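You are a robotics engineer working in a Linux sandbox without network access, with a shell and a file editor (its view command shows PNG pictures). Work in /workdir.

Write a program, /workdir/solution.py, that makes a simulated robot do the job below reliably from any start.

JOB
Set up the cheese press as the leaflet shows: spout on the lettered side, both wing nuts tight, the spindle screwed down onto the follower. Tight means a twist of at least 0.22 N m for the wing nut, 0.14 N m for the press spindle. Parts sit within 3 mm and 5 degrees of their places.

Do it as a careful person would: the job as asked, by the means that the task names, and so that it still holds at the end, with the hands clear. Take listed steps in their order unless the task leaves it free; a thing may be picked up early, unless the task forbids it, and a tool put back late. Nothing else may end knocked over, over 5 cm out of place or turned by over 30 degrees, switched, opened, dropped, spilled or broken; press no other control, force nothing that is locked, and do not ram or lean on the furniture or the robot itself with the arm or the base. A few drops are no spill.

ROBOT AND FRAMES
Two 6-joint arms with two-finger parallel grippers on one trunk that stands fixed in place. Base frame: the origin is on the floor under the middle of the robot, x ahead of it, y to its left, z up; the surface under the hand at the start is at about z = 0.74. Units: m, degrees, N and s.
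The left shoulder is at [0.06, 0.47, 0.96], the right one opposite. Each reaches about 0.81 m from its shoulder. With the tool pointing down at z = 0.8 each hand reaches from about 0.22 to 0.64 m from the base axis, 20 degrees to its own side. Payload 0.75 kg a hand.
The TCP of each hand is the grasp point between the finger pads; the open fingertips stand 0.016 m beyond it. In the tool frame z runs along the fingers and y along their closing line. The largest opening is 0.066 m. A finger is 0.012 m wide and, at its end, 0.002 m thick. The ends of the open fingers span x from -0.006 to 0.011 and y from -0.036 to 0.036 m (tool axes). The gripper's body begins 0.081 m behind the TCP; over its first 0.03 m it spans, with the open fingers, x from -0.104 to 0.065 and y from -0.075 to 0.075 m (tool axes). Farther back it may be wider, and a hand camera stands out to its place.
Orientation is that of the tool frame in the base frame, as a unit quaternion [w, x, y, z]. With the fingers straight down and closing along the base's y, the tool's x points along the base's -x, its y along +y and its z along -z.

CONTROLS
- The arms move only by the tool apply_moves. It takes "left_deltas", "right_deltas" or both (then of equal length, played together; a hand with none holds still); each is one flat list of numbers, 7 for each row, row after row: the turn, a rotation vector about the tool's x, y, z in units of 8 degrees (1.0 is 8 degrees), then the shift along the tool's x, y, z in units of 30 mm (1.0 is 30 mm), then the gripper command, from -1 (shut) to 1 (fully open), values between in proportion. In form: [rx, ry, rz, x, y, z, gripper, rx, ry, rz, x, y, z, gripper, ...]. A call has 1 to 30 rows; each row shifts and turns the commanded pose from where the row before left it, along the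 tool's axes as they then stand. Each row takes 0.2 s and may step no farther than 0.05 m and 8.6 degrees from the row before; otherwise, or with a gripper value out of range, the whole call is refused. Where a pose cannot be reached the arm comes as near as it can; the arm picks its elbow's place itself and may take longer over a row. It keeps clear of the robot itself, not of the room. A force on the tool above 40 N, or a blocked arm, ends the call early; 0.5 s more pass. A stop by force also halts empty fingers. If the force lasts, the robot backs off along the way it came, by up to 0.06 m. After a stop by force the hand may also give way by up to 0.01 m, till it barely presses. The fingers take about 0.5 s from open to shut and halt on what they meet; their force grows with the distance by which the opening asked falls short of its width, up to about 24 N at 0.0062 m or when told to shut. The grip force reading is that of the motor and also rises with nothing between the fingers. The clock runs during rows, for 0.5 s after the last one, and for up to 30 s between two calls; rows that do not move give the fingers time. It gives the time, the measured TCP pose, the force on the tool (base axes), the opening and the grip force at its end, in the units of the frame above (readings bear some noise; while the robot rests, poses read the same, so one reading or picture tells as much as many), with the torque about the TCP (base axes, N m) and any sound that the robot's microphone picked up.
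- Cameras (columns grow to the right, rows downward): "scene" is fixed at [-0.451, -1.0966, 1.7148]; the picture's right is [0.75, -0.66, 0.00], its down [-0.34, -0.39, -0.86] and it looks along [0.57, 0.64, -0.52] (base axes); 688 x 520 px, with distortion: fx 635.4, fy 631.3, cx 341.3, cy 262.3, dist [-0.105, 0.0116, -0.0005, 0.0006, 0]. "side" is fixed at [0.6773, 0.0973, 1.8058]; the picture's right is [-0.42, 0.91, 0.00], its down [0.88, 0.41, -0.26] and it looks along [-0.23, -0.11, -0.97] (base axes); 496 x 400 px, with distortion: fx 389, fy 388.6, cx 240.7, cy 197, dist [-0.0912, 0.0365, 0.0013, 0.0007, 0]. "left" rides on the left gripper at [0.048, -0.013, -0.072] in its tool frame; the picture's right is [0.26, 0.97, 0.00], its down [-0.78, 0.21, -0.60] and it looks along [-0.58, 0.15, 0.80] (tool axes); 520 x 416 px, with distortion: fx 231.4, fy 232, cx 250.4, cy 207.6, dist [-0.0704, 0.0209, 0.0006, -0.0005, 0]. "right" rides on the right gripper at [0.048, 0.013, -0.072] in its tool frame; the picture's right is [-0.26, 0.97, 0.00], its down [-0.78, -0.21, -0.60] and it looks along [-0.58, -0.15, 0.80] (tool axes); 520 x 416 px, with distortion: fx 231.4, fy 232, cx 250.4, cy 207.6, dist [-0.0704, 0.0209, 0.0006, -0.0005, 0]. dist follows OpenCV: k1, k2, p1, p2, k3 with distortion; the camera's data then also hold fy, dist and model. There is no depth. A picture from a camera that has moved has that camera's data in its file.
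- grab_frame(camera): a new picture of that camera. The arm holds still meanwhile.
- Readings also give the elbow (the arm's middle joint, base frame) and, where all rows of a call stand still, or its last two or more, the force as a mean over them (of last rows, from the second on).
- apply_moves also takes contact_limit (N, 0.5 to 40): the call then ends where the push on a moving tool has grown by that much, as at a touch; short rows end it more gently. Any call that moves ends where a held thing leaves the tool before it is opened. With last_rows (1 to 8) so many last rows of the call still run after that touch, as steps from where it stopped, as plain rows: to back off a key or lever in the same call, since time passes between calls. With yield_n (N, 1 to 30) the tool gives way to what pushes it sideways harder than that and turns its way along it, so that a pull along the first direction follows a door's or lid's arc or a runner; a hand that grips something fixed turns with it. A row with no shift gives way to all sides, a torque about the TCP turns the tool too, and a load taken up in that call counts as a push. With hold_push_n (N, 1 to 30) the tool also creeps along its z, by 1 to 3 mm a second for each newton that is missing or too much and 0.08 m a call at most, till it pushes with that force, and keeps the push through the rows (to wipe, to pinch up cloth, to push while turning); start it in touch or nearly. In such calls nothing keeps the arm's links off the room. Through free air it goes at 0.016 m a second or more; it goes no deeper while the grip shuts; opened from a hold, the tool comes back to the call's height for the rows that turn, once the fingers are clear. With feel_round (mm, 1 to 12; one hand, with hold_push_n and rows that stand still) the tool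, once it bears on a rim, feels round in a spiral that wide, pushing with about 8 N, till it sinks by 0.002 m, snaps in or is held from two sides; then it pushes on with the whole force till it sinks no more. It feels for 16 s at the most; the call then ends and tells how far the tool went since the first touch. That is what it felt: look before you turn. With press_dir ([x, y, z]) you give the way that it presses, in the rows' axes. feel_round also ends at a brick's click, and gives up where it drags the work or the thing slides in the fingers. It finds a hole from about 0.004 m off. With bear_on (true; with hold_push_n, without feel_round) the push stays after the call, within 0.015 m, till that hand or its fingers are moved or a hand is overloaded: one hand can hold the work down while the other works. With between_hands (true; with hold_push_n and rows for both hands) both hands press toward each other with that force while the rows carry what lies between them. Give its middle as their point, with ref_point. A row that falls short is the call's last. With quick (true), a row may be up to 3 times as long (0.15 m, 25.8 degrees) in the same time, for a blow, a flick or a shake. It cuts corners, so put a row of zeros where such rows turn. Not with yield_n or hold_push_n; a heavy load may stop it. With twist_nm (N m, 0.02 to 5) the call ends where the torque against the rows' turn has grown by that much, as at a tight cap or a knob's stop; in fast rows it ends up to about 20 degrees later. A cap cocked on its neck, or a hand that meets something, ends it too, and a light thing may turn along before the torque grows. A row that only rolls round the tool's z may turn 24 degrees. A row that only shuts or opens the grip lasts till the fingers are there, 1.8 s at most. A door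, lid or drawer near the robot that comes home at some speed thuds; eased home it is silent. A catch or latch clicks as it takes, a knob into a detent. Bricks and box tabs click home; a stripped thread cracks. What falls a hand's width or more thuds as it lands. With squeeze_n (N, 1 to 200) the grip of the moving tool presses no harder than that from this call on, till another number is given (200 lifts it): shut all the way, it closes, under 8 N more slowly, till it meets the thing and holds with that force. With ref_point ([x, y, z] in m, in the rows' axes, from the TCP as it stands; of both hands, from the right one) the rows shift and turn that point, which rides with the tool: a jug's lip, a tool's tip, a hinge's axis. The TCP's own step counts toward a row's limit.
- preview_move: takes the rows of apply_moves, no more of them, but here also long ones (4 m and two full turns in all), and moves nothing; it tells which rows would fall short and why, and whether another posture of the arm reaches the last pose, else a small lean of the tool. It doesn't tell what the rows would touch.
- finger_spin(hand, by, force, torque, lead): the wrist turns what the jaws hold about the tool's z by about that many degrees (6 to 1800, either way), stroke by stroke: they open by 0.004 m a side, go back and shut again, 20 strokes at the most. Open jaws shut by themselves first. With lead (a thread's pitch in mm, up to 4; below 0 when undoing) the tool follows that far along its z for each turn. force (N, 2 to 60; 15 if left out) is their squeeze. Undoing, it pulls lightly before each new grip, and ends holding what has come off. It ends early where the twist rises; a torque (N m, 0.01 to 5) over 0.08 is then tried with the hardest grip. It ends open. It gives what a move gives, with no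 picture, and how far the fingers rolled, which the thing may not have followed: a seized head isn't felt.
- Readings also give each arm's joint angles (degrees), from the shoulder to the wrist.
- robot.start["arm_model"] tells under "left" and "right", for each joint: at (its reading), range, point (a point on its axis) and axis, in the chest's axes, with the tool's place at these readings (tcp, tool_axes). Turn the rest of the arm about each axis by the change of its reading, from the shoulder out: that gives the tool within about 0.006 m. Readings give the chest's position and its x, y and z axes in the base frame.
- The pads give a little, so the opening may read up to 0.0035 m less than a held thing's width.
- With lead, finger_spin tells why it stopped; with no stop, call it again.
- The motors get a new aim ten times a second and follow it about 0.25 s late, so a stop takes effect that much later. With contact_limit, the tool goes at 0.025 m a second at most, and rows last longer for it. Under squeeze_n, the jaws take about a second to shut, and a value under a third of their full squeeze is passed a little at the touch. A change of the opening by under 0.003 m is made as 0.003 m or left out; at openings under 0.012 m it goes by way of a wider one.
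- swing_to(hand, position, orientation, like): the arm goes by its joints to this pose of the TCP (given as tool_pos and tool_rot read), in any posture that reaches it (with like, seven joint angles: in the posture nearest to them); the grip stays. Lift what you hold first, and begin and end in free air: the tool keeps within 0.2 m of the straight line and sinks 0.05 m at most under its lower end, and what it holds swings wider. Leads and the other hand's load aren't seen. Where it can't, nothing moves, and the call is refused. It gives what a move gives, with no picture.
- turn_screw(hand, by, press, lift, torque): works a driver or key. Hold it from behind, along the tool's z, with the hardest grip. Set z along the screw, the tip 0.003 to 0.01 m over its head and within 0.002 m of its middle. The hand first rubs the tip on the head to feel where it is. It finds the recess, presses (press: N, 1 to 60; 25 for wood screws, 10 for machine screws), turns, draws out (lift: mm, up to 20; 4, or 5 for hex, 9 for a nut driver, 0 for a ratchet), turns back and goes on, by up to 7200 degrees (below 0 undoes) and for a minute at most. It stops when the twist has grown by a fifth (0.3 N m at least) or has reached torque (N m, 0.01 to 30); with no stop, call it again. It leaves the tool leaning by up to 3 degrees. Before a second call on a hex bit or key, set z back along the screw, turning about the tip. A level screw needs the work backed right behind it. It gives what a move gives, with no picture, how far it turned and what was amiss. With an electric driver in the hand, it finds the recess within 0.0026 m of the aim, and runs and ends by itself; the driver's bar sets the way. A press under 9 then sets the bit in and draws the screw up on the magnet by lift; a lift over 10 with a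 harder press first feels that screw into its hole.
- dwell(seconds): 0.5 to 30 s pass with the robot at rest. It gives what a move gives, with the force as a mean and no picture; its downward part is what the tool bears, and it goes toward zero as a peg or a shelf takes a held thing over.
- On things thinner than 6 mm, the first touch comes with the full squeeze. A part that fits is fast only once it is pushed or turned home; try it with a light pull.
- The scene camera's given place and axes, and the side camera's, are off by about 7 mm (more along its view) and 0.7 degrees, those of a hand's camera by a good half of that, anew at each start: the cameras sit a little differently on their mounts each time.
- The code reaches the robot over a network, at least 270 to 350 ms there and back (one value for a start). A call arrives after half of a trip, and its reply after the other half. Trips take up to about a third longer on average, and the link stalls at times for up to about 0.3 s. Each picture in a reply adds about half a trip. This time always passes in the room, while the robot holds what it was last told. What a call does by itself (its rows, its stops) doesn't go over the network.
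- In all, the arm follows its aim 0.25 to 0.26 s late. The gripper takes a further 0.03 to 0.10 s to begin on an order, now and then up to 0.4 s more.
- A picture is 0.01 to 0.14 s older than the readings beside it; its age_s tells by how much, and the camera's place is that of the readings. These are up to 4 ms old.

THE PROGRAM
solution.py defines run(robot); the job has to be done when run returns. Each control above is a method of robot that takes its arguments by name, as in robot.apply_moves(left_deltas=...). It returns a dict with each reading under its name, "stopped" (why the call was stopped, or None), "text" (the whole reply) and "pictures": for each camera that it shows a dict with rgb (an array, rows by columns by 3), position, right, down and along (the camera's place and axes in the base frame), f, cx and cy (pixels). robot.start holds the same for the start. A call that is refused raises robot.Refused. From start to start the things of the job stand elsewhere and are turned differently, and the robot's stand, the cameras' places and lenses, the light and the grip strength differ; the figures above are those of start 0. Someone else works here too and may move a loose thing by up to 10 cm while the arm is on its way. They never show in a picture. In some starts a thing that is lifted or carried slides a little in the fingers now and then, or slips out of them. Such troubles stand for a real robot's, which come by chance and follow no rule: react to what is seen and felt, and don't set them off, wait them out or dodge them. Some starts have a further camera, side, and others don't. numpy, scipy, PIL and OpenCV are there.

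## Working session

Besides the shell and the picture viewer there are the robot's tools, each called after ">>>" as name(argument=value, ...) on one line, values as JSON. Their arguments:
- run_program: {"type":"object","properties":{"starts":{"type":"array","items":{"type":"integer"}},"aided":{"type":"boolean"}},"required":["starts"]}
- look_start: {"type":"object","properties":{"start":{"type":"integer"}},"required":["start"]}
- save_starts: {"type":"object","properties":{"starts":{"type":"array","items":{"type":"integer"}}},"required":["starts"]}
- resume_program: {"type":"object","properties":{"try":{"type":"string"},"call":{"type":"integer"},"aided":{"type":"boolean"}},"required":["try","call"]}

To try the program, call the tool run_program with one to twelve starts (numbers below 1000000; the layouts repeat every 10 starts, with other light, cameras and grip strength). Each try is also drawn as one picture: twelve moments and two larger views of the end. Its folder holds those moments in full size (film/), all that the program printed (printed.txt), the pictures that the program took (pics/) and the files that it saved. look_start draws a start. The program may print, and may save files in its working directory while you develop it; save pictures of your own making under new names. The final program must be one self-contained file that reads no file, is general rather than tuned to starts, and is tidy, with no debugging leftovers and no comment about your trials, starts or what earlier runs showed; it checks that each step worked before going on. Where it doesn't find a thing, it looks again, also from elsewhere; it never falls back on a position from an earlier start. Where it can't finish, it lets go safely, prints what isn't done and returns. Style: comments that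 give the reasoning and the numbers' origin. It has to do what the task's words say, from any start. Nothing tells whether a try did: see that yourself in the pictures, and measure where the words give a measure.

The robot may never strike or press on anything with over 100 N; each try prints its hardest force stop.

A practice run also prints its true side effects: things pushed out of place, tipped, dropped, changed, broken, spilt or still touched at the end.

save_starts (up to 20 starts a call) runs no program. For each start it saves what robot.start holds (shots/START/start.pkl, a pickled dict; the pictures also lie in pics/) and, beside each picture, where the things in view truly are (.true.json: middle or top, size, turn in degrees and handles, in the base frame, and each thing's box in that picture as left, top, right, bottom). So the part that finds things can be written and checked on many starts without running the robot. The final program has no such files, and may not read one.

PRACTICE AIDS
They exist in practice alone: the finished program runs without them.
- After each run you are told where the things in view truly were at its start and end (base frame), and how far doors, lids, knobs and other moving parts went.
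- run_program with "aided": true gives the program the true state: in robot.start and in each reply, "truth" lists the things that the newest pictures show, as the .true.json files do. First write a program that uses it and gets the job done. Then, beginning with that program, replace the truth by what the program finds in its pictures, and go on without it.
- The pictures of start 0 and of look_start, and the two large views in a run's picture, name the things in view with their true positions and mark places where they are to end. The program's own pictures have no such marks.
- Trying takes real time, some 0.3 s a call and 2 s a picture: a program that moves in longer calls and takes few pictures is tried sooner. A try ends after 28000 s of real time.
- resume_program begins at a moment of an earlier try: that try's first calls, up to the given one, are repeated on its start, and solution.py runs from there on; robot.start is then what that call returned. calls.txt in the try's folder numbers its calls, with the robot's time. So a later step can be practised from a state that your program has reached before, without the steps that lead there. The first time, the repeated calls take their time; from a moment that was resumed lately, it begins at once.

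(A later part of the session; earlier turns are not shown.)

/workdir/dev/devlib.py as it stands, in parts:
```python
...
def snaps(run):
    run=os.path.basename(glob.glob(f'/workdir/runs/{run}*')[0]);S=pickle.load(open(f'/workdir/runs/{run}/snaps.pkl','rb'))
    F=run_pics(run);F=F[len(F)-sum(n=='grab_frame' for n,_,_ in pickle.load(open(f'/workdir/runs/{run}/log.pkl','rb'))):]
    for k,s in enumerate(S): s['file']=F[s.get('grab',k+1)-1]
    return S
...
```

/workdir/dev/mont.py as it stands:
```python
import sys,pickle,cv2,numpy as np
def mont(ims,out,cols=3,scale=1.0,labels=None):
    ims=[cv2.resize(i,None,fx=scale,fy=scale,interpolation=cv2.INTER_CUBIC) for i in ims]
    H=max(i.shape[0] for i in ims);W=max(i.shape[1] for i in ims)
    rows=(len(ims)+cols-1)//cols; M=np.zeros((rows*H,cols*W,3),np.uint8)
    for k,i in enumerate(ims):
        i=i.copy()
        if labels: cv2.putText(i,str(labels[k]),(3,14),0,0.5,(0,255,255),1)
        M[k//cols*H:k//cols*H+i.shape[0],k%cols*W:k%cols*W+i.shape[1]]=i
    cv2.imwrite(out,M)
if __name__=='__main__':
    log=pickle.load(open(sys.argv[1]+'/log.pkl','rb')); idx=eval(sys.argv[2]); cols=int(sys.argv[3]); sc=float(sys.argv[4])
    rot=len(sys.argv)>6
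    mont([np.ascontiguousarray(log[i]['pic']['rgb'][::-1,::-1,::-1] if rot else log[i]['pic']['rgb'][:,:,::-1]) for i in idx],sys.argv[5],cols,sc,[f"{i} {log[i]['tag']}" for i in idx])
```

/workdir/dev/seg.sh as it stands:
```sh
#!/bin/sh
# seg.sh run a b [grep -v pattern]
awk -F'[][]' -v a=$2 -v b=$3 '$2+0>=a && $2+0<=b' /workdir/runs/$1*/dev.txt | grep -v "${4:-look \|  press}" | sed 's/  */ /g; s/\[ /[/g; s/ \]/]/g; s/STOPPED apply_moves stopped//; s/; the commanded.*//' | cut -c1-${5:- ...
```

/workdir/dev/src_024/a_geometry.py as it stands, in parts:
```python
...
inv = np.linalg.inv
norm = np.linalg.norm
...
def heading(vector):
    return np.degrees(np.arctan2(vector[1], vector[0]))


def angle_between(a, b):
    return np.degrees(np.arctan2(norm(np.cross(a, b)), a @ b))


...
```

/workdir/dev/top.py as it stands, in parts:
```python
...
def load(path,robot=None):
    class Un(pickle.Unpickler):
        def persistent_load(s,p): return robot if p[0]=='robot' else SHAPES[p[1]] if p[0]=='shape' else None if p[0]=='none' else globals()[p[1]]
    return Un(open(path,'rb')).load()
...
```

```bash
cd /workdir; sh dev/seg.sh 024_start50 696 823 "look " 200 | grep -v "  at\| at nut 20[6-9]\| at nut 21" | cut -c1-130
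```

```text
[699] peck [-0.1 0.4 -0.] [0.1 -0.8 0.4]
[700] press [-0.6 -0. 7.6] 0 [-0.1 1.4 4.6] 0.0445 0
[701] press [-0.3 0. 7.5] 0.9 [-1.1 -3.9 8.3] 0.0445 0
[702] press [0.6 0.4 7.3] 3.0 [-0.2 -2.4 10.7] 0.0445 0
[704] at nut 204.3 [-0.2 -2.4 10.7] 0.0445 TRUE [0.288, 0.001] z205-229 yaw114 tilt3
[704] pressed [-0.7 0.2 -1.3] [-0.7 3.6 -1.8]
[708] peck [1.3 -1.1 -0.6] [-0.4 0.7 1.4]
[711] peck [1.8 -0.8 1.5] [0.4 -0.7 -0.5]
[714] peck [1. -0.8 -1.3] [0.1 0.4 0.8]
[715] press [0.3 -0.4 7.] 0 [-0.1 -5.5 4.1] 0.0445 0
[716] press [0.5 -0.1 7.] 1.1 [-0.5 -4.1 8.5] 0.0445 0
[718] at nut 204.1 [-0.5 -4.1 8.5] 0.0445 TRUE [0.289, 0.001] z205-229 yaw114 tilt0
[718] pressed [1.3 -0.1 -1.6] [-0.6 1.2 0.5]
[722] peck [0.5 0.7 0.7] [0.1 -0. -0.2]
[723] press [-0.3 0.7 7.1] 0 [0.1 -1.7 3.6] 0.0445 0
[724] press [-0. 0.8 6.9] 0.4 [-0.1 -3.8 8.5] 0.0445 0
[725] press [0.9 1.4 6.7] 2.5 [-0.9 1.4 9.7] 0.0445 0
[727] at nut 204.0 [-0.9 1.4 9.7] 0.0445 TRUE [0.288, 0.004] z205-229 yaw114 tilt3
[727] pressed [-0. 2.3 -1.7] [-1. 3.1 -0.]
[731] peck [-1. 2.5 1.1] [0.4 -0.1 -0.4]
[734] peck [-1. 0.5 -0.1] [0.8 0.4 0.]
[735] press [-0.5 -0.2 7.1] 0 [0.4 -2.9 5.1] 0.0445 0
[736] press [-0.5 -0.1 7.] 0.7 [-0.7 -1.3 8.] 0.0445 0
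[737] press [1.5 1. 6.3] 2.8 [0.4 -2.3 11.6] 0.0445 0
[739] at nut 203.4 [0.4 -2.3 11.6] 0.0445 TRUE [0.286, 0.002] z204-229 yaw114 tilt5
[739] pressed [-1.8 0.7 -2.3] [-2.3 4.8 0.6]
[743] peck [-2.6 -0.7 -1.5] [0.4 0.6 0.1]
[746] peck [-1.6 -0.2 -0.5] [-0. 0. 0.3]
[747] press [-0.6 -0.1 6.5] 0 [0.3 -3.5 4.7] 0.0445 0
[748] press [-0.8 -0.2 6.4] 0.6 [0. -4.3 9.4] 0.0445 0
[750] at nut 203.6 [0. -4.3 9.4] 0.0445 TRUE [0.285, 0.0] z205-229 yaw113 tilt1
[750] pressed [-1.6 -0.4 -2.1] [1.3 -0.4 -0.]
[754] peck [0.1 -2.3 -0.2] [-0.1 -0.1 -0.1]
[757] peck [0.3 -0.3 0.6] [0.5 0.3 -0.3]
[760] peck [-0. -0.9 -0.4] [0.1 -0.1 0.2]
[761] press [-0.9 -0.2 6.6] 0 [0.7 0.8 2.6] 0.0445 0
[762] press [-0.9 -0.3 6.3] 0.6 [0. -5. 9.7] 0.0445 0
[764] at nut 203.4 [0. -5. 9.7] 0.0445 TRUE [0.287, 0.0] z205-229 yaw113 tilt0
[764] pressed [-0.5 -1. -2.3] [0.2 0.3 0.5]
[768] peck [1.6 -0.4 1.] [0.3 0.3 -0.7]
[771] peck [2.7 -0.7 -1.5] [0.4 0.7 -1.1]
[772] press [-1.6 1.4 6.4] 0 [-0.2 -1.2 5.2] 0.0445 0
[773] press [-1.8 1.1 6.3] 0.9 [1. 0.1 7.7] 0.0445 0
[775] at nut 203.3 [1. 0.1 7.7] 0.0445 TRUE [0.288, 0.002] z205-229 yaw115 tilt2
[775] pressed [0.9 1.2 -2.4] [0.2 -0.6 0.8]
[779] peck [2.1 1.3 -0.7] [0.5 -0.3 0.1]
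[780] press [0. -0.7 5.8] 0 [0.2 -3.9 3.8] 0.0445 0
[781] press [0.3 0.2 5.8] 0.5 [0.4 -5.5 8.5] 0.0445 0
[782] press [0.8 0.5 5.6] 2.6 [0. -4.3 11.5] 0.0445 0
[784] at nut 203.0 [0. -4.3 11.5] 0.0445 TRUE [0.289, 0.003] z205-229 yaw113 tilt2
[784] pressed [1.3 1.9 -2.7] [-0.9 2.5 0.3]
[788] peck [-0.6 4.6 0.6] [-0.2 0.2 0.1]
[791] peck [-0.5 2.8 0.8] [0.3 0.2 -0.6]
[792] press [-1.8 0.8 6.4] 0 [-0.2 1.1 2.7] 0.0445 0
[793] press [-2.1 0.2 6.2] 0.1 [-0.8 -3.1 9.2] 0.0445 0
[795] at nut 203.0 [-0.8 -3.1 9.2] 0.0445 TRUE [0.285, 0.003] z205-229 yaw114 tilt1
[795] pressed [-2. 2.9 -2.7] [0.7 -0.6 1.2]
[799] peck [-1.5 0.9 -0.8] [0.6 0.2 -0.3]
[800] press [-0.6 -0.4 6.1] 0 [1.4 -0.9 4.2] 0.0445 0
[801] press [-0.2 -0.1 5.9] 0.6 [-0.3 -3.9 6.7] 0.0445 0
[802] press [0.1 0.2 5.6] 2.6 [-1. -3.3 10.] 0.0445 0
[804] at nut 202.8 [-1. -3.3 10.] 0.0445 TRUE [0.285, 0.003] z205-229 yaw113 tilt1
[804] pressed [-2.2 1.9 -2.9] [-0.5 1.2 -0.3]
[808] peck [-2.2 -0.3 -1.] [0.1 -0.2 -0.]
[809] press [-0.4 -1. 3.2] 0 [0.1 -3.1 2.9] 0.0445 0
[810] press [-0.3 -0.3 -2.2] 0 [0.5 -4.9 3.2] 0.0445 0
[812] at nut 194.9 [0.5 -4.9 3.2] 0.0445 TRUE [0.284, 0.001] z197-221 yaw113 tilt1
[812] pressed [-2.6 -0.3 -10.8] [-0.8 -0.6 0.5]
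[813] press [-2.3 0. -1.] 0 [-1. -5.5 2.9] 0.0445 0
[815] at nut 194.0 [-1. -5.5 2.9] 0.0445 TRUE [0.284, 0.001] z196-219 yaw113 tilt1
[823] located 0.8515625 [-0. -0.6 10.] [0.1 -0.2 150.6] TRUE [0.284, 0.0] z191-214 yaw113 tilt0
```

```bash
cd /workdir; sh dev/seg.sh 024_start54 1245 1307 "look " 200 | grep -v "  at\| at nut 20[6-9]\| at nut 21" | cut -c1-130; sh dev/seg.sh 024_start54 755 945 "look " 200 | grep "pressed\|at crossbar 20[0-4]\|at crossbar 1" | cut -c1-130
```

```text
[1245] peck [2.5 1.7 1.2] [-0.3 0.3 0.6]
[1248] peck [-0.9 0.3 -0.1] [0.2 -0.1 0.2]
[1251] peck [-0.5 -0.2 -0.8] [-0.2 1.4 -0.5]
[1252] press [-0.8 0.9 7.9] 0 [0.2 1.6 4.] 0.0444 0
[1253] press [-0.7 1. 7.9] 1.1 [-0.6 -2.3 8.1] 0.0444 0
[1255] at nut 204.1 [-0.6 -2.3 8.1] 0.0444 TRUE [0.266, -0.012] z205-229 yaw112 tilt2
[1255] pressed [0.8 -1.2 -0.7] [0.9 -1.4 0.7]
[1259] at nut 205.7 [0.7 1.3 1.5] 0.0444 TRUE [0.268, -0.011] z207-231 yaw111 tilt1
[1259] peck [1.2 -0.1 -1.2] [0.5 1.5 -0.]
[1260] press [-0.5 -0.1 7.9] 0 [0.6 0.1 3.6] 0.0444 0
[1261] press [-0.7 -0. 7.9] 1.2 [-1.1 -4.7 9.4] 0.0444 0
[1263] at nut 203.9 [-1.1 -4.7 9.4] 0.0444 TRUE [0.267, -0.01] z204-230 yaw111 tilt3
[1263] pressed [1.3 0.2 -1.] [-0.2 -1.1 0.5]
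[1267] peck [0.7 1. -0.5] [0.3 -0. -0.2]
[1268] press [0.1 -0.1 7.6] 0 [1. -1.1 3.] 0.0444 0
[1269] press [-0.2 0.1 7.5] 0.9 [-0.1 -1.2 8.8] 0.0444 0
[1271] at nut 203.7 [-0.1 -1.2 8.8] 0.0444 TRUE [0.266, -0.009] z205-229 yaw111 tilt2
[1271] pressed [0.6 1.6 -1.2] [0.1 -1. 0.1]
[1275] at nut 205.9 [-0.2 -0.5 1.9] 0.0444 TRUE [0.265, -0.01] z207-231 yaw111 tilt1
[1275] peck [-1.1 0.4 -1.] [0.5 -0.2 -0.]
[1276] press [-0.3 -0.2 7.7] 0 [-0.4 -0.3 3.] 0.0444 0
[1277] press [-0. 0.1 7.7] 1.2 [-0.8 -5.6 8.9] 0.0444 0
[1279] at nut 203.8 [-0.8 -5.6 8.9] 0.0444 TRUE [0.265, -0.01] z205-229 yaw111 tilt1
[1279] pressed [-1.7 0.6 -1.1] [-1. 0.1 0.1]
[1283] peck [-1.3 -0.3 0.9] [0.4 -0.2 0.]
[1284] press [-0.7 0.3 8.] 0 [0.8 -0.9 4.4] 0.0444 0
[1285] press [-0.4 0.6 7.9] 0.6 [-1.6 -2.7 7.7] 0.0444 0
[1286] press [-0.3 0.8 7.9] 2.6 [0. -4.4 11.1] 0.0444 0
[1288] at nut 203.8 [0. -4.4 11.1] 0.0444 TRUE [0.264, -0.011] z205-229 yaw111 tilt0
[1288] pressed [-1.1 0.3 -1.] [0. -0.5 0.6]
[1292] peck [0.5 -1.9 -0.5] [0.5 -0.3 0.]
[1293] press [-0.1 -0.8 5.5] 0 [-0.3 -2.5 1.9] 0.0444 0
[1294] press [-0.2 -1.1 -0.6] 0.1 [0.3 -4.2 2.2] 0.0444 0
[1296] at nut 194.5 [0.3 -4.2 2.2] 0.0444 TRUE [0.266, -0.013] z196-220 yaw111 tilt1
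[1296] pressed [-0.1 -2.3 -10.3] [-0.4 2.9 -0.2]
[1297] press [0.7 -1.8 -1.8] 0 [-0.1 -5.4 1.7] 0.0444 0
[1299] at nut 191.9 [-0.1 -5.4 1.7] 0.0444 TRUE [0.266, -0.013] z193-218 yaw111 tilt2
[1307] located 0.6341463414634146 [-0.2 -0.5 8.] [-1.1 -0.5 137.6] TRUE [0.266, -0.013] z191-214 yaw111 tilt0
[756] at crossbar 204.8 [0.3 1.9 4.4] 0.0333 TRUE [0.348, -0.055] z205-227 yaw151 tilt3
[766] at crossbar 204.4 [2.4 2.3 13.8] 0.0333 TRUE [0.349, -0.057] z205-227 yaw151 tilt4
[766] pressed [0.2 0.8 -1.1] [0.5 -0.4 -0.2]
[792] at crossbar 202.9 [1.4 -0.4 14.5] 0.0333 TRUE [0.35, -0.057] z205-227 yaw151 tilt4
[792] pressed [1. 0.3 -2.6] [0.2 -0.2 0.1]
[800] at crossbar 202.7 [-3.1 -5.1 11.2] 0.0333 TRUE [0.347, -0.057] z205-227 yaw151 tilt3
[800] pressed [-0.9 -0.1 -2.8] [-0.3 0. -0.]
[817] at crossbar 202.8 [-0.9 -2.8 11.8] 0.0333 TRUE [0.348, -0.057] z205-227 yaw151 tilt3
[817] pressed [-0.7 0.2 -2.7] [-1.3 0.5 -0.2]
[826] at crossbar 202.7 [-2.7 -5.5 11.] 0.0333 TRUE [0.346, -0.059] z205-227 yaw151 tilt3
[826] pressed [-2.2 -2. -2.8] [-1.6 0.7 0.1]
[850] at crossbar 202.0 [1.5 1.7 14.] 0.0333 TRUE [0.349, -0.058] z204-227 yaw151 tilt4
[850] pressed [0.8 -0.7 -3.5] [0.4 -0.2 -0.3]
[862] at crossbar 202.3 [-4.1 -5.8 8.5] 0.0333 TRUE [0.35, -0.057] z205-227 yaw151 tilt4
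[862] pressed [2.2 0.2 -3.2] [0.2 -0.2 0.]
[879] at crossbar 202.5 [2.4 0.8 12.] 0.0333 TRUE [0.35, -0.054] z205-227 yaw151 tilt4
[879] pressed [1.9 2.6 -3.] [0.3 -0.3 -0.2]
[893] at crossbar 202.4 [2.6 2.8 12.6] 0.0333 TRUE [0.348, -0.054] z205-227 yaw151 tilt4
[893] pressed [-0.1 3.1 -3.1] [0.2 -0.2 -0.3]
[905] at crossbar 203.0 [3. 1.8 14.3] 0.0333 TRUE [0.346, -0.055] z205-227 yaw151 tilt4
[905] pressed [-2.4 2.7 -2.5] [0.7 -0.8 -0.4]
[919] at crossbar 202.2 [1.3 1.7 12.8] 0.0333 TRUE [0.346, -0.057] z205-227 yaw151 tilt4
[919] pressed [-2.3 0.3 -3.3] [0. -0. -0.2]
[928] at crossbar 194.9 [2. 0.7 2.3] 0.0333 TRUE [0.348, -0.059] z196-219 yaw151 tilt3
[928] pressed [-0.6 -2. -10.6] [0.2 -0. 0.1]
[944] at crossbar 178.0 [-7.6 -16.4 17.9] 0.0333 TRUE [0.349, -0.058] z179-200 yaw151 tilt1
```

```bash
cd /workdir/dev; sh seg.sh 024_start50 688 704 "  press" 150; python3 oc.py 024_start50 "[698,699,703,704,807,808,811,812]" 4 4 nut 55
```

```text
[688] look 231 right bas96 boa90 spi8 nut82
[688] took 0.0445 [0.8 0. 1.8] [5.4 3.5 -0.2]
[691] look 232 right cro95 tip96 tip38 nut79
[693] look 233 left bas85 boa97 cro87 tra60 mol86 tub77 tub100 fol49 was96 tip83 nut85
[695] look 234 left bas78 boa97 cro89 tra61 mol86 tub82 tub98 fol55 was96 tip58 nut83
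[696] look 235 right cro89 was79 was100 tip82 tip62 nut81
[696] at nut 218.1 [-0.7 -1.6 -1.6] 0.0445 TRUE [0.285, 0.0] z218-243 yaw114 tilt2
[698] look 236 left bas69 boa97 cro88 tra65 mol83 tub77 tub93 fol44 was98 nut88
[699] look 237 right cro90 was88 was91 tip85 tip70 nut85
[699] at nut 207.6 [0.5 -1.1 2.3] 0.0445 TRUE [0.287, 0.001] z208-232 yaw114 tilt1
[699] peck [-0.1 0.4 -0.] [0.1 -0.8 0.4]
[703] look 238 left bas76 boa90 cro84 tra64 mol81 tub73 tub93 fol44 was91 nut85
[704] look 239 right cro85 fol74 was88 was93 tip54 nut81
[704] at nut 204.3 [-0.2 -2.4 10.7] 0.0445 TRUE [0.288, 0.001] z205-229 yaw114 tilt3
[704] pressed [-0.7 0.2 -1.3] [-0.7 3.6 -1.8]
```

View /workdir/v/o.png

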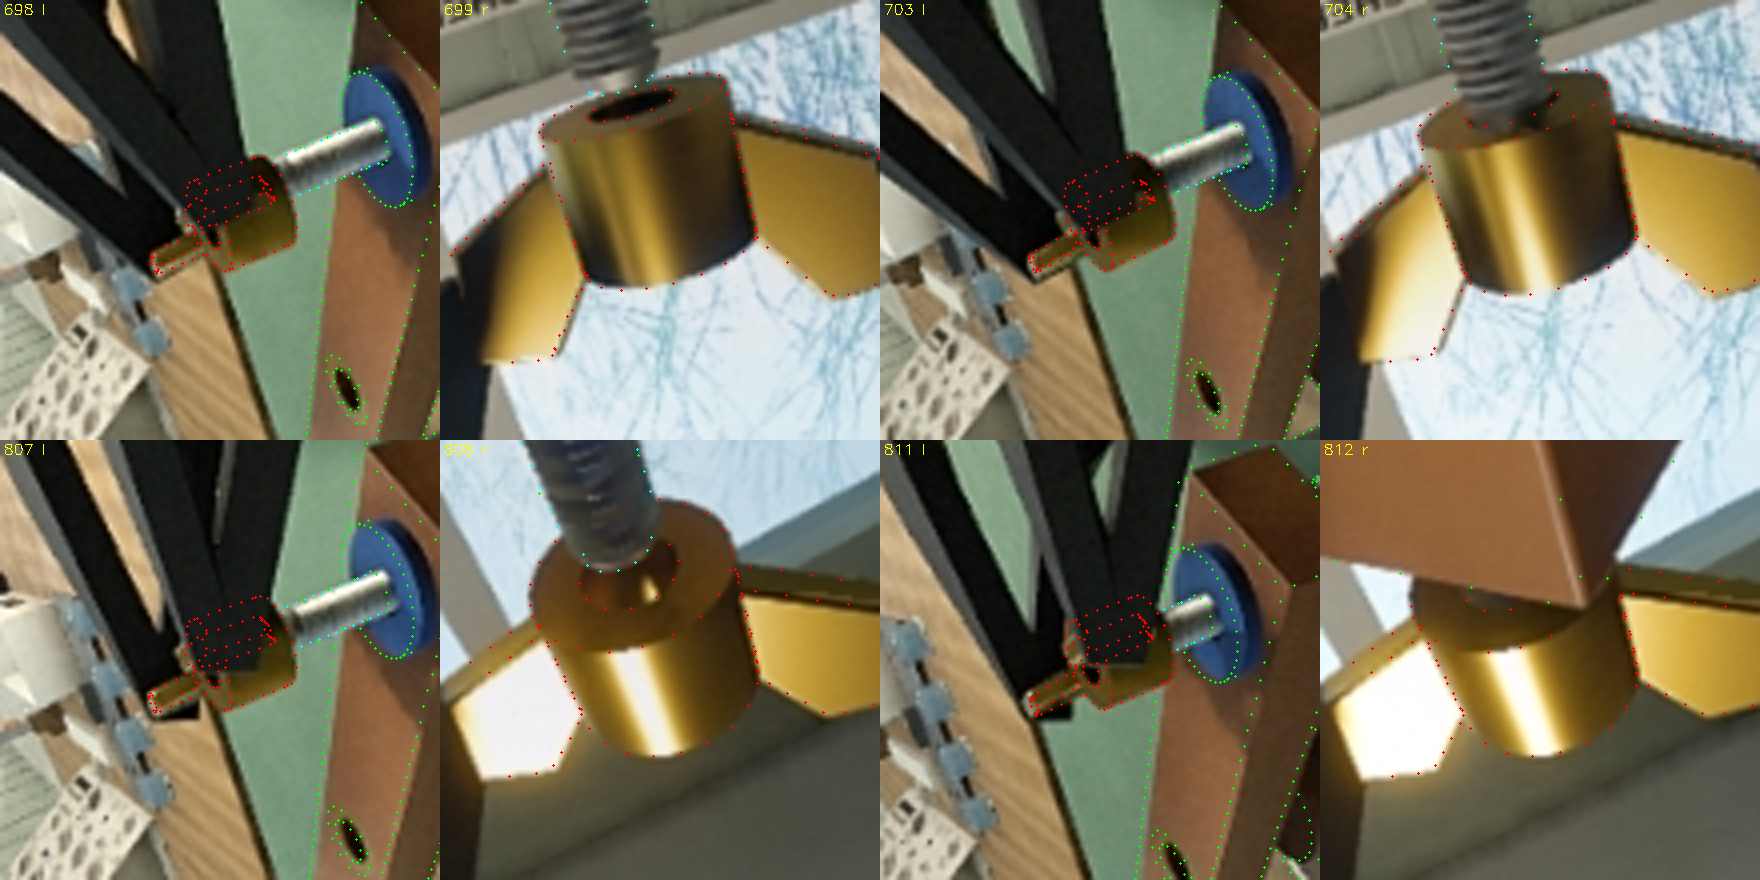

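```bash
cd /workdir/dev; cat > rp.py <<'E'
# rp.py run a b kind: believed offset of the held thing from the nearest tip after each picture, and the eye's direction
from devlib import *
run=os.path.basename(glob.glob(f'/workdir/runs/{sys.argv[1]}*')[0]);S=snaps(run)
L=pickle.load(open(f'/workdir/runs/{run}/log.pkl','rb'))
for s in S:
    if int(sys.argv[2])<=s['call']<=int(sys.argv[3]):
        h=[t for t in s['things'] if t[2] in('left','right')]
        if not h: continue
        P=h[0][1];tips=[t[1] for t in s['things'] if t[0]=='tip'];tip=min(tips,key=lambda T:norm(T[:3,3]-P[:3,3]))[:3,3]
        if h[0][0] in('crossbar',): tip=(tips[0]+tips[1])[:3,3]/2
        e=s['camera'][:3,3]-tip
        hd=[k for k in S if k['call']<=s['call'] and k['side']==h[0][2]][-1]
        print(s['call'],s['side'][0],((P[:3,3]-tip)*1000).round(1),'eye az',round(heading(e)),'el',round(90-angle_between(e,Z)),'d',round(norm(e)*1000),'in hand',((inv(s['hand'])@P)[:3,3]*1000).round(1) if s['side']==h[0][2] else '','tip',(tip*1000).round(1))
E
python3 rp.py 024_start50 688 730;python3 rp.py 024_start50 800 815; python3 rp.py 024_start54 1235 1265; python3 rp.py 024_start54 745 770
```

```text
688 r [ -38.7 -271.8 -154.7] eye az -101 el -14 d 298 in hand [21.6  0.1 12.7] tip [ 428.  -113.9  945.6]
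691 r [-2.   0.5 20.6] eye az -163 el 1 d 86 in hand [21.6  0.1 12.6] tip [276.7   1.3 946.3]
693 l [ 1.1  1.8 21.2] eye az 104 el 21 d 191 in hand  tip [276.7   1.3 946.3]
695 l [ 0.6  0.6 12.8] eye az 104 el 21 d 191 in hand  tip [276.7   1.3 946.3]
696 r [-2.7 -0.6 12.5] eye az -164 el -5 d 87 in hand [21.7  0.2 12.5] tip [276.7   1.3 946.3]
698 l [2.9 1.7 2.2] eye az 104 el 21 d 191 in hand  tip [276.7   1.3 946.2]
699 r [-0.1  0.4  2. ] eye az -165 el -12 d 85 in hand [21.8  0.2 12.5] tip [276.7   1.3 946.2]
703 l [ 2.9  1.6 -1.6] eye az 104 el 21 d 191 in hand  tip [276.7   1.3 946.2]
704 r [-0.7  0.2 -1.3] eye az -165 el -14 d 85 in hand [21.8  0.2 10.9] tip [276.7   1.3 946.2]
707 l [4.1 0.8 1.6] eye az 104 el 21 d 191 in hand  tip [276.7   1.3 946.2]
708 r [ 1.3 -1.1  1.4] eye az -162 el -17 d 83 in hand [21.8  0.1 10.9] tip [276.7   1.3 946.3]
710 l [4.9 0.3 3.3] eye az 104 el 21 d 192 in hand  tip [276.7   1.3 946.3]
711 r [ 1.8 -0.8  3.5] eye az -163 el -16 d 82 in hand [21.7  0.1 11. ] tip [276.7   1.3 946.3]
713 l [4.3 0.5 0.6] eye az 104 el 21 d 192 in hand  tip [276.7   1.3 946.3]
714 r [ 1.  -0.8  0.7] eye az -163 el -17 d 83 in hand [21.7  0.1 10.9] tip [276.7   1.3 946.3]
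717 l [ 4.9  1.3 -1.8] eye az 104 el 21 d 192 in hand  tip [276.7   1.3 946.3]
718 r [ 1.3 -0.1 -1.6] eye az -165 el -20 d 83 in hand [21.8  0.  10. ] tip [276.7   1.3 946.3]
721 l [3.7 2.2 2.7] eye az 104 el 21 d 192 in hand  tip [276.6   1.3 946.3]
722 r [0.5 0.7 2.7] eye az -166 el -18 d 82 in hand [21.7  0.1 10. ] tip [276.6   1.3 946.3]
726 l [ 3.5  3.8 -2. ] eye az 104 el 21 d 192 in hand  tip [276.6   1.3 946.3]
727 r [-0.   2.3 -1.7] eye az -167 el -23 d 82 in hand [21.5  0.   8.2] tip [276.6   1.3 946.3]
730 l [2.2 4.  3. ] eye az 104 el 21 d 192 in hand  tip [276.6   1.3 946.3]
803 l [ 1.4  3.  -2.7] eye az 104 el 21 d 192 in hand  tip [276.7   1.3 946.3]
804 r [-2.2  1.9 -2.9] eye az -170 el -41 d 80 in hand [20.1  0.1  2.2] tip [276.7   1.3 946.3]
807 l [0.8 1.3 1.7] eye az 104 el 21 d 192 in hand  tip [276.7   1.3 946.3]
808 r [-2.2 -0.3  1. ] eye az -168 el -40 d 78 in hand [19.9 -0.   2.4] tip [276.7   1.3 946.3]
811 l [  0.2   0.6 -10.8] eye az 104 el 21 d 192 in hand  tip [276.7   1.3 946.3]
812 r [ -2.6  -0.3 -10.8] eye az -168 el -45 d 87 in hand [19.5 -0.2  3.3] tip [276.7   1.3 946.3]
814 l [  0.8   1.2 -11.7] eye az 104 el 21 d 192 in hand  tip [276.7   1.3 946.3]
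815 r [ -2.1  -0.1 -11.7] eye az -169 el -46 d 88 in hand [19.3 -0.3  3.5] tip [276.7   1.3 946.3]
1237 r [-2.1  1.3 21. ] eye az -172 el -8 d 85 in hand [20.9 -0.  10. ] tip [268.  -11.7 943. ]
1239 l [-1.7  1.4 19.7] eye az 104 el 22 d 194 in hand  tip [268.1 -11.7 943.1]
1241 l [ 2.6  2.4 14.6] eye az 104 el 22 d 194 in hand  tip [268.1 -11.7 943.1]
1242 r [ 0.3  1.6 14.8] eye az -170 el -4 d 86 in hand [20.6 -0.  10.7] tip [268.1 -11.7 943.2]
1244 l [2.4 2.4 3.6] eye az 104 el 22 d 195 in hand  tip [268.  -11.7 943.2]
1245 r [2.5 1.8 3.2] eye az -171 el -19 d 86 in hand [20.4 -0.1 11.2] tip [268.1 -11.7 943.3]
1247 l [-0.9  0.6  2. ] eye az 104 el 22 d 195 in hand  tip [268.  -11.8 943.3]
1248 r [-0.9  0.3  1.9] eye az -171 el -19 d 90 in hand [20.4 -0.1 11.2] tip [268.  -11.8 943.3]
1250 l [ 0.  -0.2  0.5] eye az 104 el 22 d 195 in hand  tip [268.  -11.8 943.3]
1251 r [-0.6 -0.1  1.2] eye az -171 el -19 d 89 in hand [21.  -0.  10.5] tip [268.  -11.8 943.3]
1254 l [ 0.9 -1.6 -0.6] eye az 104 el 22 d 192 in hand  tip [266.8  -8.8 942.5]
1255 r [ 0.8 -1.2 -0.7] eye az -169 el -23 d 88 in hand [20.9 -0.  10.5] tip [266.8  -8.8 942.6]
1258 l [ 1.7 -0.2  0.3] eye az 104 el 22 d 192 in hand  tip [266.7  -8.9 942.6]
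1259 r [ 1.2 -0.   0.8] eye az -171 el -21 d 87 in hand [21.   0.1 10. ] tip [266.8  -9.  942.6]
1262 l [ 1.3  0.2 -1.2] eye az 104 el 22 d 192 in hand  tip [266.8  -9.1 942.6]
1263 r [ 1.3  0.2 -1. ] eye az -170 el -24 d 87 in hand [20.9  0.1  9.9] tip [266.8  -9.1 942.6]
747 l [ 1.5 -1.7 19. ] eye az 60 el -1 d 193 in hand  tip [350.  -53.3 943.1]
749 l [ 2.2  0.2 12. ] eye az 60 el -1 d 192 in hand  tip [350.1 -53.4 943.1]
750 r [-3.8  3.3 10.9] eye az 145 el 64 d 120 in hand [ 1.3 -0.9 22.7] tip [350.1 -53.4 943.1]
752 l [ 1.4 -1.1  3. ] eye az 60 el -1 d 192 in hand  tip [350.1 -53.4 943. ]
753 r [ 0.6 -0.6  2.9] eye az 141 el 64 d 110 in hand [ 1.3 -1.3 22.6] tip [350.2 -53.4 943. ]
755 l [ 4.3 -1.  -0.1] eye az 60 el -1 d 192 in hand  tip [350.1 -53.4 942.9]
756 r [-1.   2.4 -0.7] eye az 143 el 63 d 112 in hand [ 1.  -1.2 27.3] tip [350.1 -53.4 942.9]
758 l [-0.3  0.4  2.4] eye az 60 el -1 d 192 in hand  tip [350.1 -53.5 942.9]
759 r [-0.6  0.5  2.4] eye az 144 el 65 d 114 in hand [ 1.1 -1.3 27.2] tip [350.1 -53.5 942.9]
761 l [-0.8  0.1  1.9] eye az 60 el -1 d 192 in hand  tip [350.1 -53.5 942.9]
762 r [-0.5 -0.3  1.9] eye az 145 el 65 d 114 in hand [ 1.1 -1.5 27.3] tip [350.1 -53.5 942.9]
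765 l [ 0.6  0.6 -1.1] eye az 60 el -1 d 192 in hand  tip [350.1 -53.5 942.9]
766 r [ 0.2  0.8 -1.1] eye az 145 el 64 d 111 in hand [ 1.  -1.4 27.3] tip [350.1 -53.5 942.9]
769 l [ 2.5 -0.   2.4] eye az 60 el -1 d 192 in hand  tip [350.1 -53.5 942.9]
770 r [2.4 0.3 2.4] eye az 144 el 66 d 113 in hand [ 1.  -1.4 27.3] tip [350.1 -53.5 942.9]
```

```bash
cd /workdir/dev; sh seg.sh 024_start54 1236 1265 "  press" 150; python3 oc.py 024_start54 "[1250,1251,1254,1255,755,756,758,759]" 4 0.9
```

```text
[1237] look 377 right cro79 nut87 was88 tip69 nut86
[1239] look 378 left bas76 boa96 cro84 tra76 mol68 tub56 tub84 fol45 nut80 was68 tip53 nut67
[1241] look 379 left bas72 boa96 cro87 tra77 mol84 tub89 tub92 fol51 nut76 was69 tip62 nut91
[1242] look 380 right cro83 nut83 was88 tip83 nut80
[1242] at nut 219.7 [0.1 1.9 -2.4] 0.0444 TRUE [0.271, -0.01] z219-245 yaw113 tilt7
[1244] look 381 left bas48 boa96 cro49 tra61 mol63 tub80 tub88 fol44 nut52 was17 tip41 nut67
[1245] look 382 right cro86 nut88 was85 tip61 nut78
[1245] at nut 208.1 [0. 1.1 2.1] 0.0444 TRUE [0.27, -0.011] z208-233 yaw112 tilt1
[1245] peck [2.5 1.7 1.2] [-0.3 0.3 0.6]
[1247] look 383 left bas52 boa35 cro26 tra46 mol57 tub80 tub84 fol38 nut36 was13 tip36 nut70
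[1248] look 384 right cro72 nut85 was88 tip67 nut78
[1248] at nut 206.8 [0.7 1. 2.4] 0.0444 TRUE [0.266, -0.012] z207-231 yaw111 tilt1
[1248] peck [-0.9 0.3 -0.1] [0.2 -0.1 0.2]
[1250] look 385 left bas46 boa8 cro18 tra48 mol51 tub77 tub88 fol46 nut34 was34 tip23 nut76
[1251] look 386 right cro74 nut86 was86 tip78 nut77
[1251] at nut 206.1 [0.5 0. 2.3] 0.0444 TRUE [0.267, -0.013] z207-231 yaw111 tilt1
[1251] peck [-0.5 -0.2 -0.8] [-0.2 1.4 -0.5]
[1254] look 387 left bas83 boa6 cro73 tra79 mol71 tub52 tub80 fol42 nut56 was55 tip50 nut81
[1255] look 388 right cro82 nut87 nut74
[1255] at nut 204.1 [-0.6 -2.3 8.1] 0.0444 TRUE [0.266, -0.012] z205-229 yaw112 tilt2
[1255] pressed [0.8 -1.2 -0.7] [0.9 -1.4 0.7]
[1258] look 389 left bas80 boa6 cro57 tra68 mol76 tub52 tub84 fol52 nut48 was57 tip64 nut77
[1259] look 390 right cro90 nut88 tip43 nut79
[1259] at nut 205.7 [0.7 1.3 1.5] 0.0444 TRUE [0.268, -0.011] z207-231 yaw111 tilt1
[1259] peck [1.2 -0.1 -1.2] [0.5 1.5 -0.]
[1262] look 391 left bas80 boa4 cro45 tra70 mol76 tub52 tub84 fol48 nut46 was47 nut66
[1263] look 392 right cro82 nut89 nut79
[1263] at nut 203.9 [-1.1 -4.7 9.4] 0.0444 TRUE [0.267, -0.01] z204-230 yaw111 tilt3
[1263] pressed [1.3 0.2 -1.] [-0.2 -1.1 0.5]
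```

View /workdir/v/o.png

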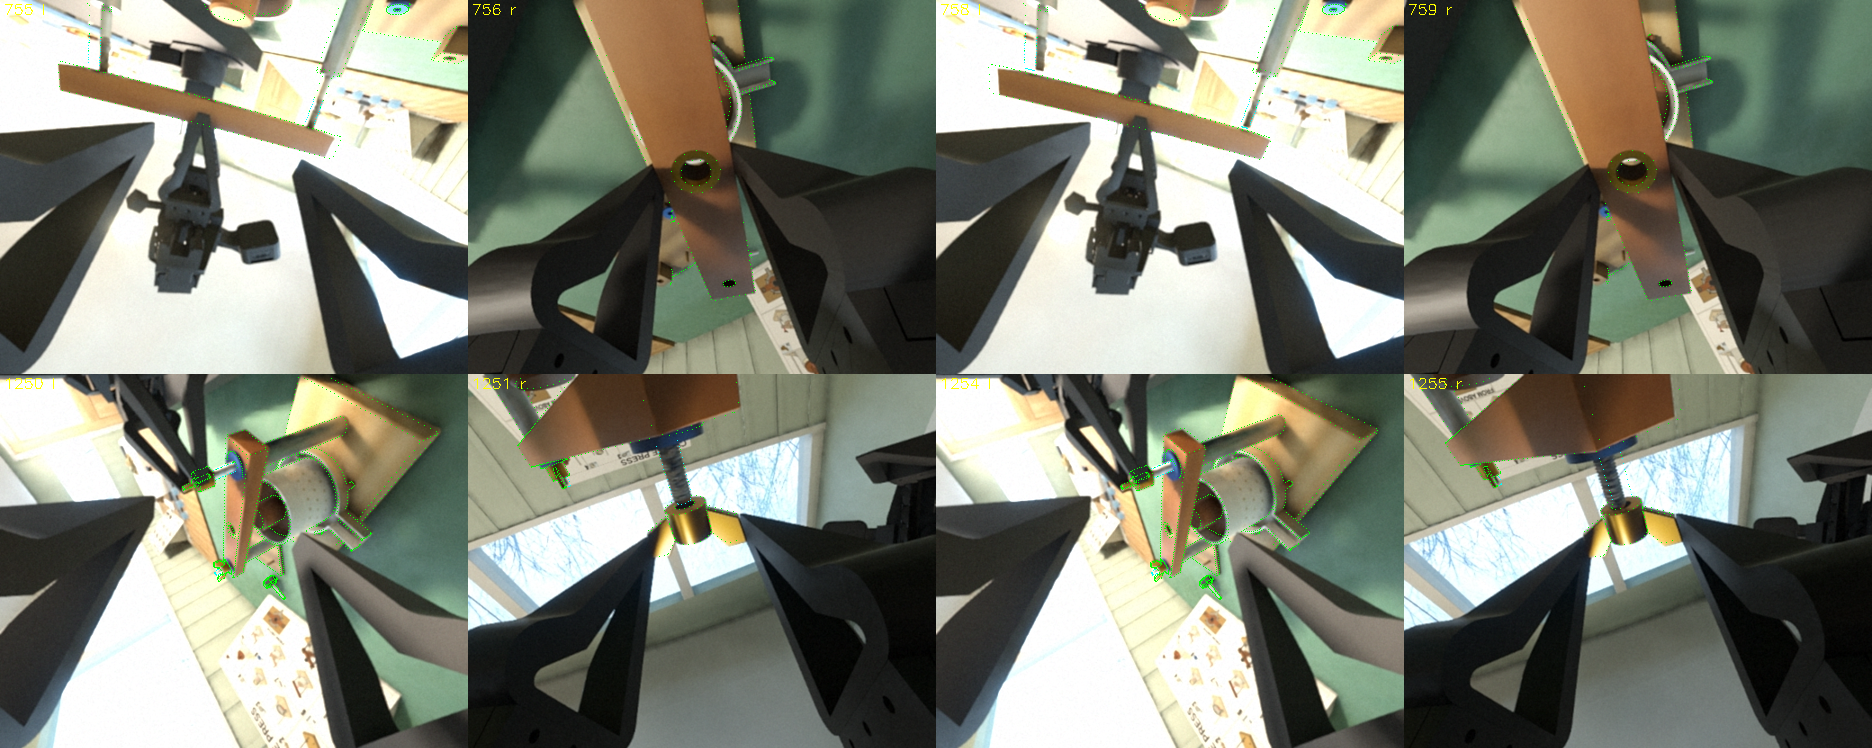

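```bash
cd /workdir/dev; cat > u3.py <<'E'
import pickle,sys,numpy as np,glob
L=pickle.load(open('/workdir/runs/024_start54/log.pkl','rb'))
for i in range(1236,1266):
    n,k,r=L[i]
    if 'left_tool_pos' in r: print(i+1,list(k)[0],r['t'],r['left_tool_pos'],r['left_tool_rot'],r['left_joint angles'])
# creep of the idle hand over all runs
for f in sorted(glob.glob('/workdir/runs/024*/log.pkl')):
    L=pickle.load(open(f,'rb'));last={};out=[]
    for i,(n,k,r) in enumerate(L):
        if n!='apply_moves': continue
        for s in('left','right'):
            p=np.array(r[s+'_tool_pos'])
            if s+'_deltas' in k: 
                if s in last and last[s][1]>.0008: out.append(f'{s[0]}{last[s][2]}:{last[s][1]*1000:.1f}')
                last[s]=[p,0,i+1]
            elif s in last: last[s][1]=max(last[s][1],np.linalg.norm(p-last[s][0]))
    print(f.split('/')[-2],' '.join(out))
E
python3 u3.py
```

```text
1238 left_deltas 2714.2 [0.2621, 0.0987, 0.9819] [0.124, 0.238, 0.843, -0.466] [44.8, -3.1, 0.0, 128.5, 80.8, 37.9, -48.1]
1240 right_deltas 2717.3 [0.2621, 0.0987, 0.9822] [0.124, 0.237, 0.844, -0.465] [44.8, -3.1, 0.0, 128.4, 80.7, 37.9, -48.0]
1243 right_deltas 2722.7 [0.2623, 0.0986, 0.9829] [0.125, 0.238, 0.843, -0.466] [44.8, -3.2, 0.0, 128.4, 80.7, 37.9, -48.0]
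1246 right_deltas 2727.9 [0.2623, 0.0985, 0.9834] [0.126, 0.238, 0.843, -0.466] [44.9, -3.2, 0.0, 128.4, 80.7, 37.9, -48.0]
1249 right_deltas 2733.1 [0.2622, 0.0981, 0.9837] [0.126, 0.238, 0.843, -0.466] [44.9, -3.3, 0.0, 128.3, 80.6, 37.9, -48.0]
1252 right_deltas 2736.7 [0.2622, 0.0981, 0.9839] [0.126, 0.238, 0.843, -0.466] [44.9, -3.3, 0.0, 128.3, 80.6, 37.9, -48.0]
1253 right_deltas 2738.3 [0.2622, 0.0981, 0.984] [0.126, 0.238, 0.843, -0.466] [44.9, -3.3, 0.0, 128.3, 80.6, 37.9, -48.0]
1256 right_deltas 2741.4 [0.2622, 0.0981, 0.9841] [0.126, 0.238, 0.843, -0.466] [44.9, -3.3, 0.0, 128.3, 80.6, 37.9, -48.0]
1257 right_deltas 2744.4 [0.2621, 0.098, 0.9842] [0.126, 0.238, 0.843, -0.466] [44.9, -3.3, 0.0, 128.3, 80.6, 37.9, -48.0]
1260 right_deltas 2748.1 [0.262, 0.0981, 0.9843] [0.127, 0.239, 0.842, -0.466] [44.9, -3.3, 0.0, 128.3, 80.6, 37.8, -48.0]
1261 right_deltas 2749.7 [0.262, 0.0981, 0.9844] [0.127, 0.239, 0.842, -0.466] [44.9, -3.4, 0.0, 128.3, 80.6, 37.8, -48.0]
1264 right_deltas 2752.9 [0.262, 0.0981, 0.9845] [0.127, 0.239, 0.842, -0.466] [44.9, -3.4, 0.0, 128.3, 80.6, 37.8, -48.0]
1265 right_deltas 2756.0 [0.2619, 0.0981, 0.9845] [0.127, 0.239, 0.842, -0.466] [44.9, -3.4, 0.0, 128.3, 80.6, 37.8, -48.0]
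024_start50 l33:0.9 r38:1.2 l43:1.8 r73:1.4 l144:1.6 r185:0.9 l245:1.0 r247:1.0 l276:1.0 r279:0.9 l291:2.2 r294:1.5 l323:0.8 r327:1.1 r344:1.0 l377:1.3 r394:1.2 l397:2.2 l459:0.9 r475:1.2 l477:1.7 l540:0.8 r553:1.4 l555:1.3 l590:1.5 r603:1.7 l605:2.2 l632:1.3 l646:1.0 r671:0.9 l675:1.9 r690:0.8 l692:2.1 r819:1.1 l820:1.1 r1108:1.0 r1116:1.4
024_start51 l1:0.8 r16:0.9 l41:2.1 r137:1.4 l171:1.0 r173:1.3 l190:1.0 l204:1.0 r206:0.9 l223:0.9 r244:1.1 r267:0.9 r282:0.9 l309:1.5 l324:2.2 l396:2.7 l514:1.6
024_start52 r16:1.0 r44:1.8 l82:0.9 r172:1.6
024_start53 l1:1.2 r16:1.0 r38:0.9 l43:0.9 r86:1.5 r152:0.9 l164:2.1 r166:0.9 l183:1.0 r200:1.5 l214:1.7 l230:1.1 r233:3.3 l275:1.2 l293:1.7 l481:1.3 l499:2.3 r715:1.1 l718:1.1 l850:1.8 r1055:0.8 l1058:2.1
024_start54 r42:2.0 l57:0.8 l104:1.8 l134:1.0 l159:1.3 l169:1.4 r194:1.3 l251:1.1 r432:1.1 l474:0.9 r477:0.8 l494:1.7 l510:0.9 r513:2.4 l549:1.3 r562:2.3 l564:2.1 l628:1.5 l645:3.7 r727:0.9 r743:1.4 l746:3.7 l952:1.6 r965:1.0 l967:1.3 r995:1.3 l998:1.4 r1008:1.0 l1011:2.4 r1055:1.7 l1096:2.4 r1125:1.2 l1127:1.4 r1216:1.1 l1238:3.2 r1303:1.0 r1403:2.0 l1428:3.0 r1456:1.2 l1458:1.5 r1527:1.8
024_start55 r16:1.2 l33:1.3 r88:1.1 r228:0.9 l241:1.3 r243:1.3 l266:0.9 r269:0.9 l283:1.5 r286:1.5 r316:1.8 l330:1.5 r332:1.1 l365:1.0 l380:3.6 r468:1.5 l471:2.4 r525:1.2 l546:2.1 r577:1.3 l581:1.3 r593:0.8 l596:1.6 l626:0.9 r637:0.9 l639:1.4 r664:0.8 l667:0.9 l685:0.9 l712:1.4 r800:0.8
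024_start56 l33:1.7 r61:1.0 l105:1.2 r157:1.7 r192:1.1 l210:1.1 r213:2.1 l242:0.8 r245:1.0 l257:2.0 r260:2.2 l296:1.6 r310:0.9 l313:1.7 l480:1.4 r550:0.8 l552:3.6 l744:2.2 r923:1.1 l925:3.3 r1051:1.0 l1054:0.9 l1083:1.4 r1152:1.3 l1154:1.4 l1250:1.1 r1564:0.8 r1574:1.0 r1620:1.0 l1622:0.9 r1632:1.9 r1640:1.7 l1665:1.7 r1690:1.7 r1698:1.9
024_start57 r16:1.0 l33:1.3 r55:1.4 l131:1.2 l193:0.9
024_start58 r16:1.6 r36:1.1 l41:1.7 r111:1.3 l132:1.3
024_start59 r38:1.5 l150:1.6
```

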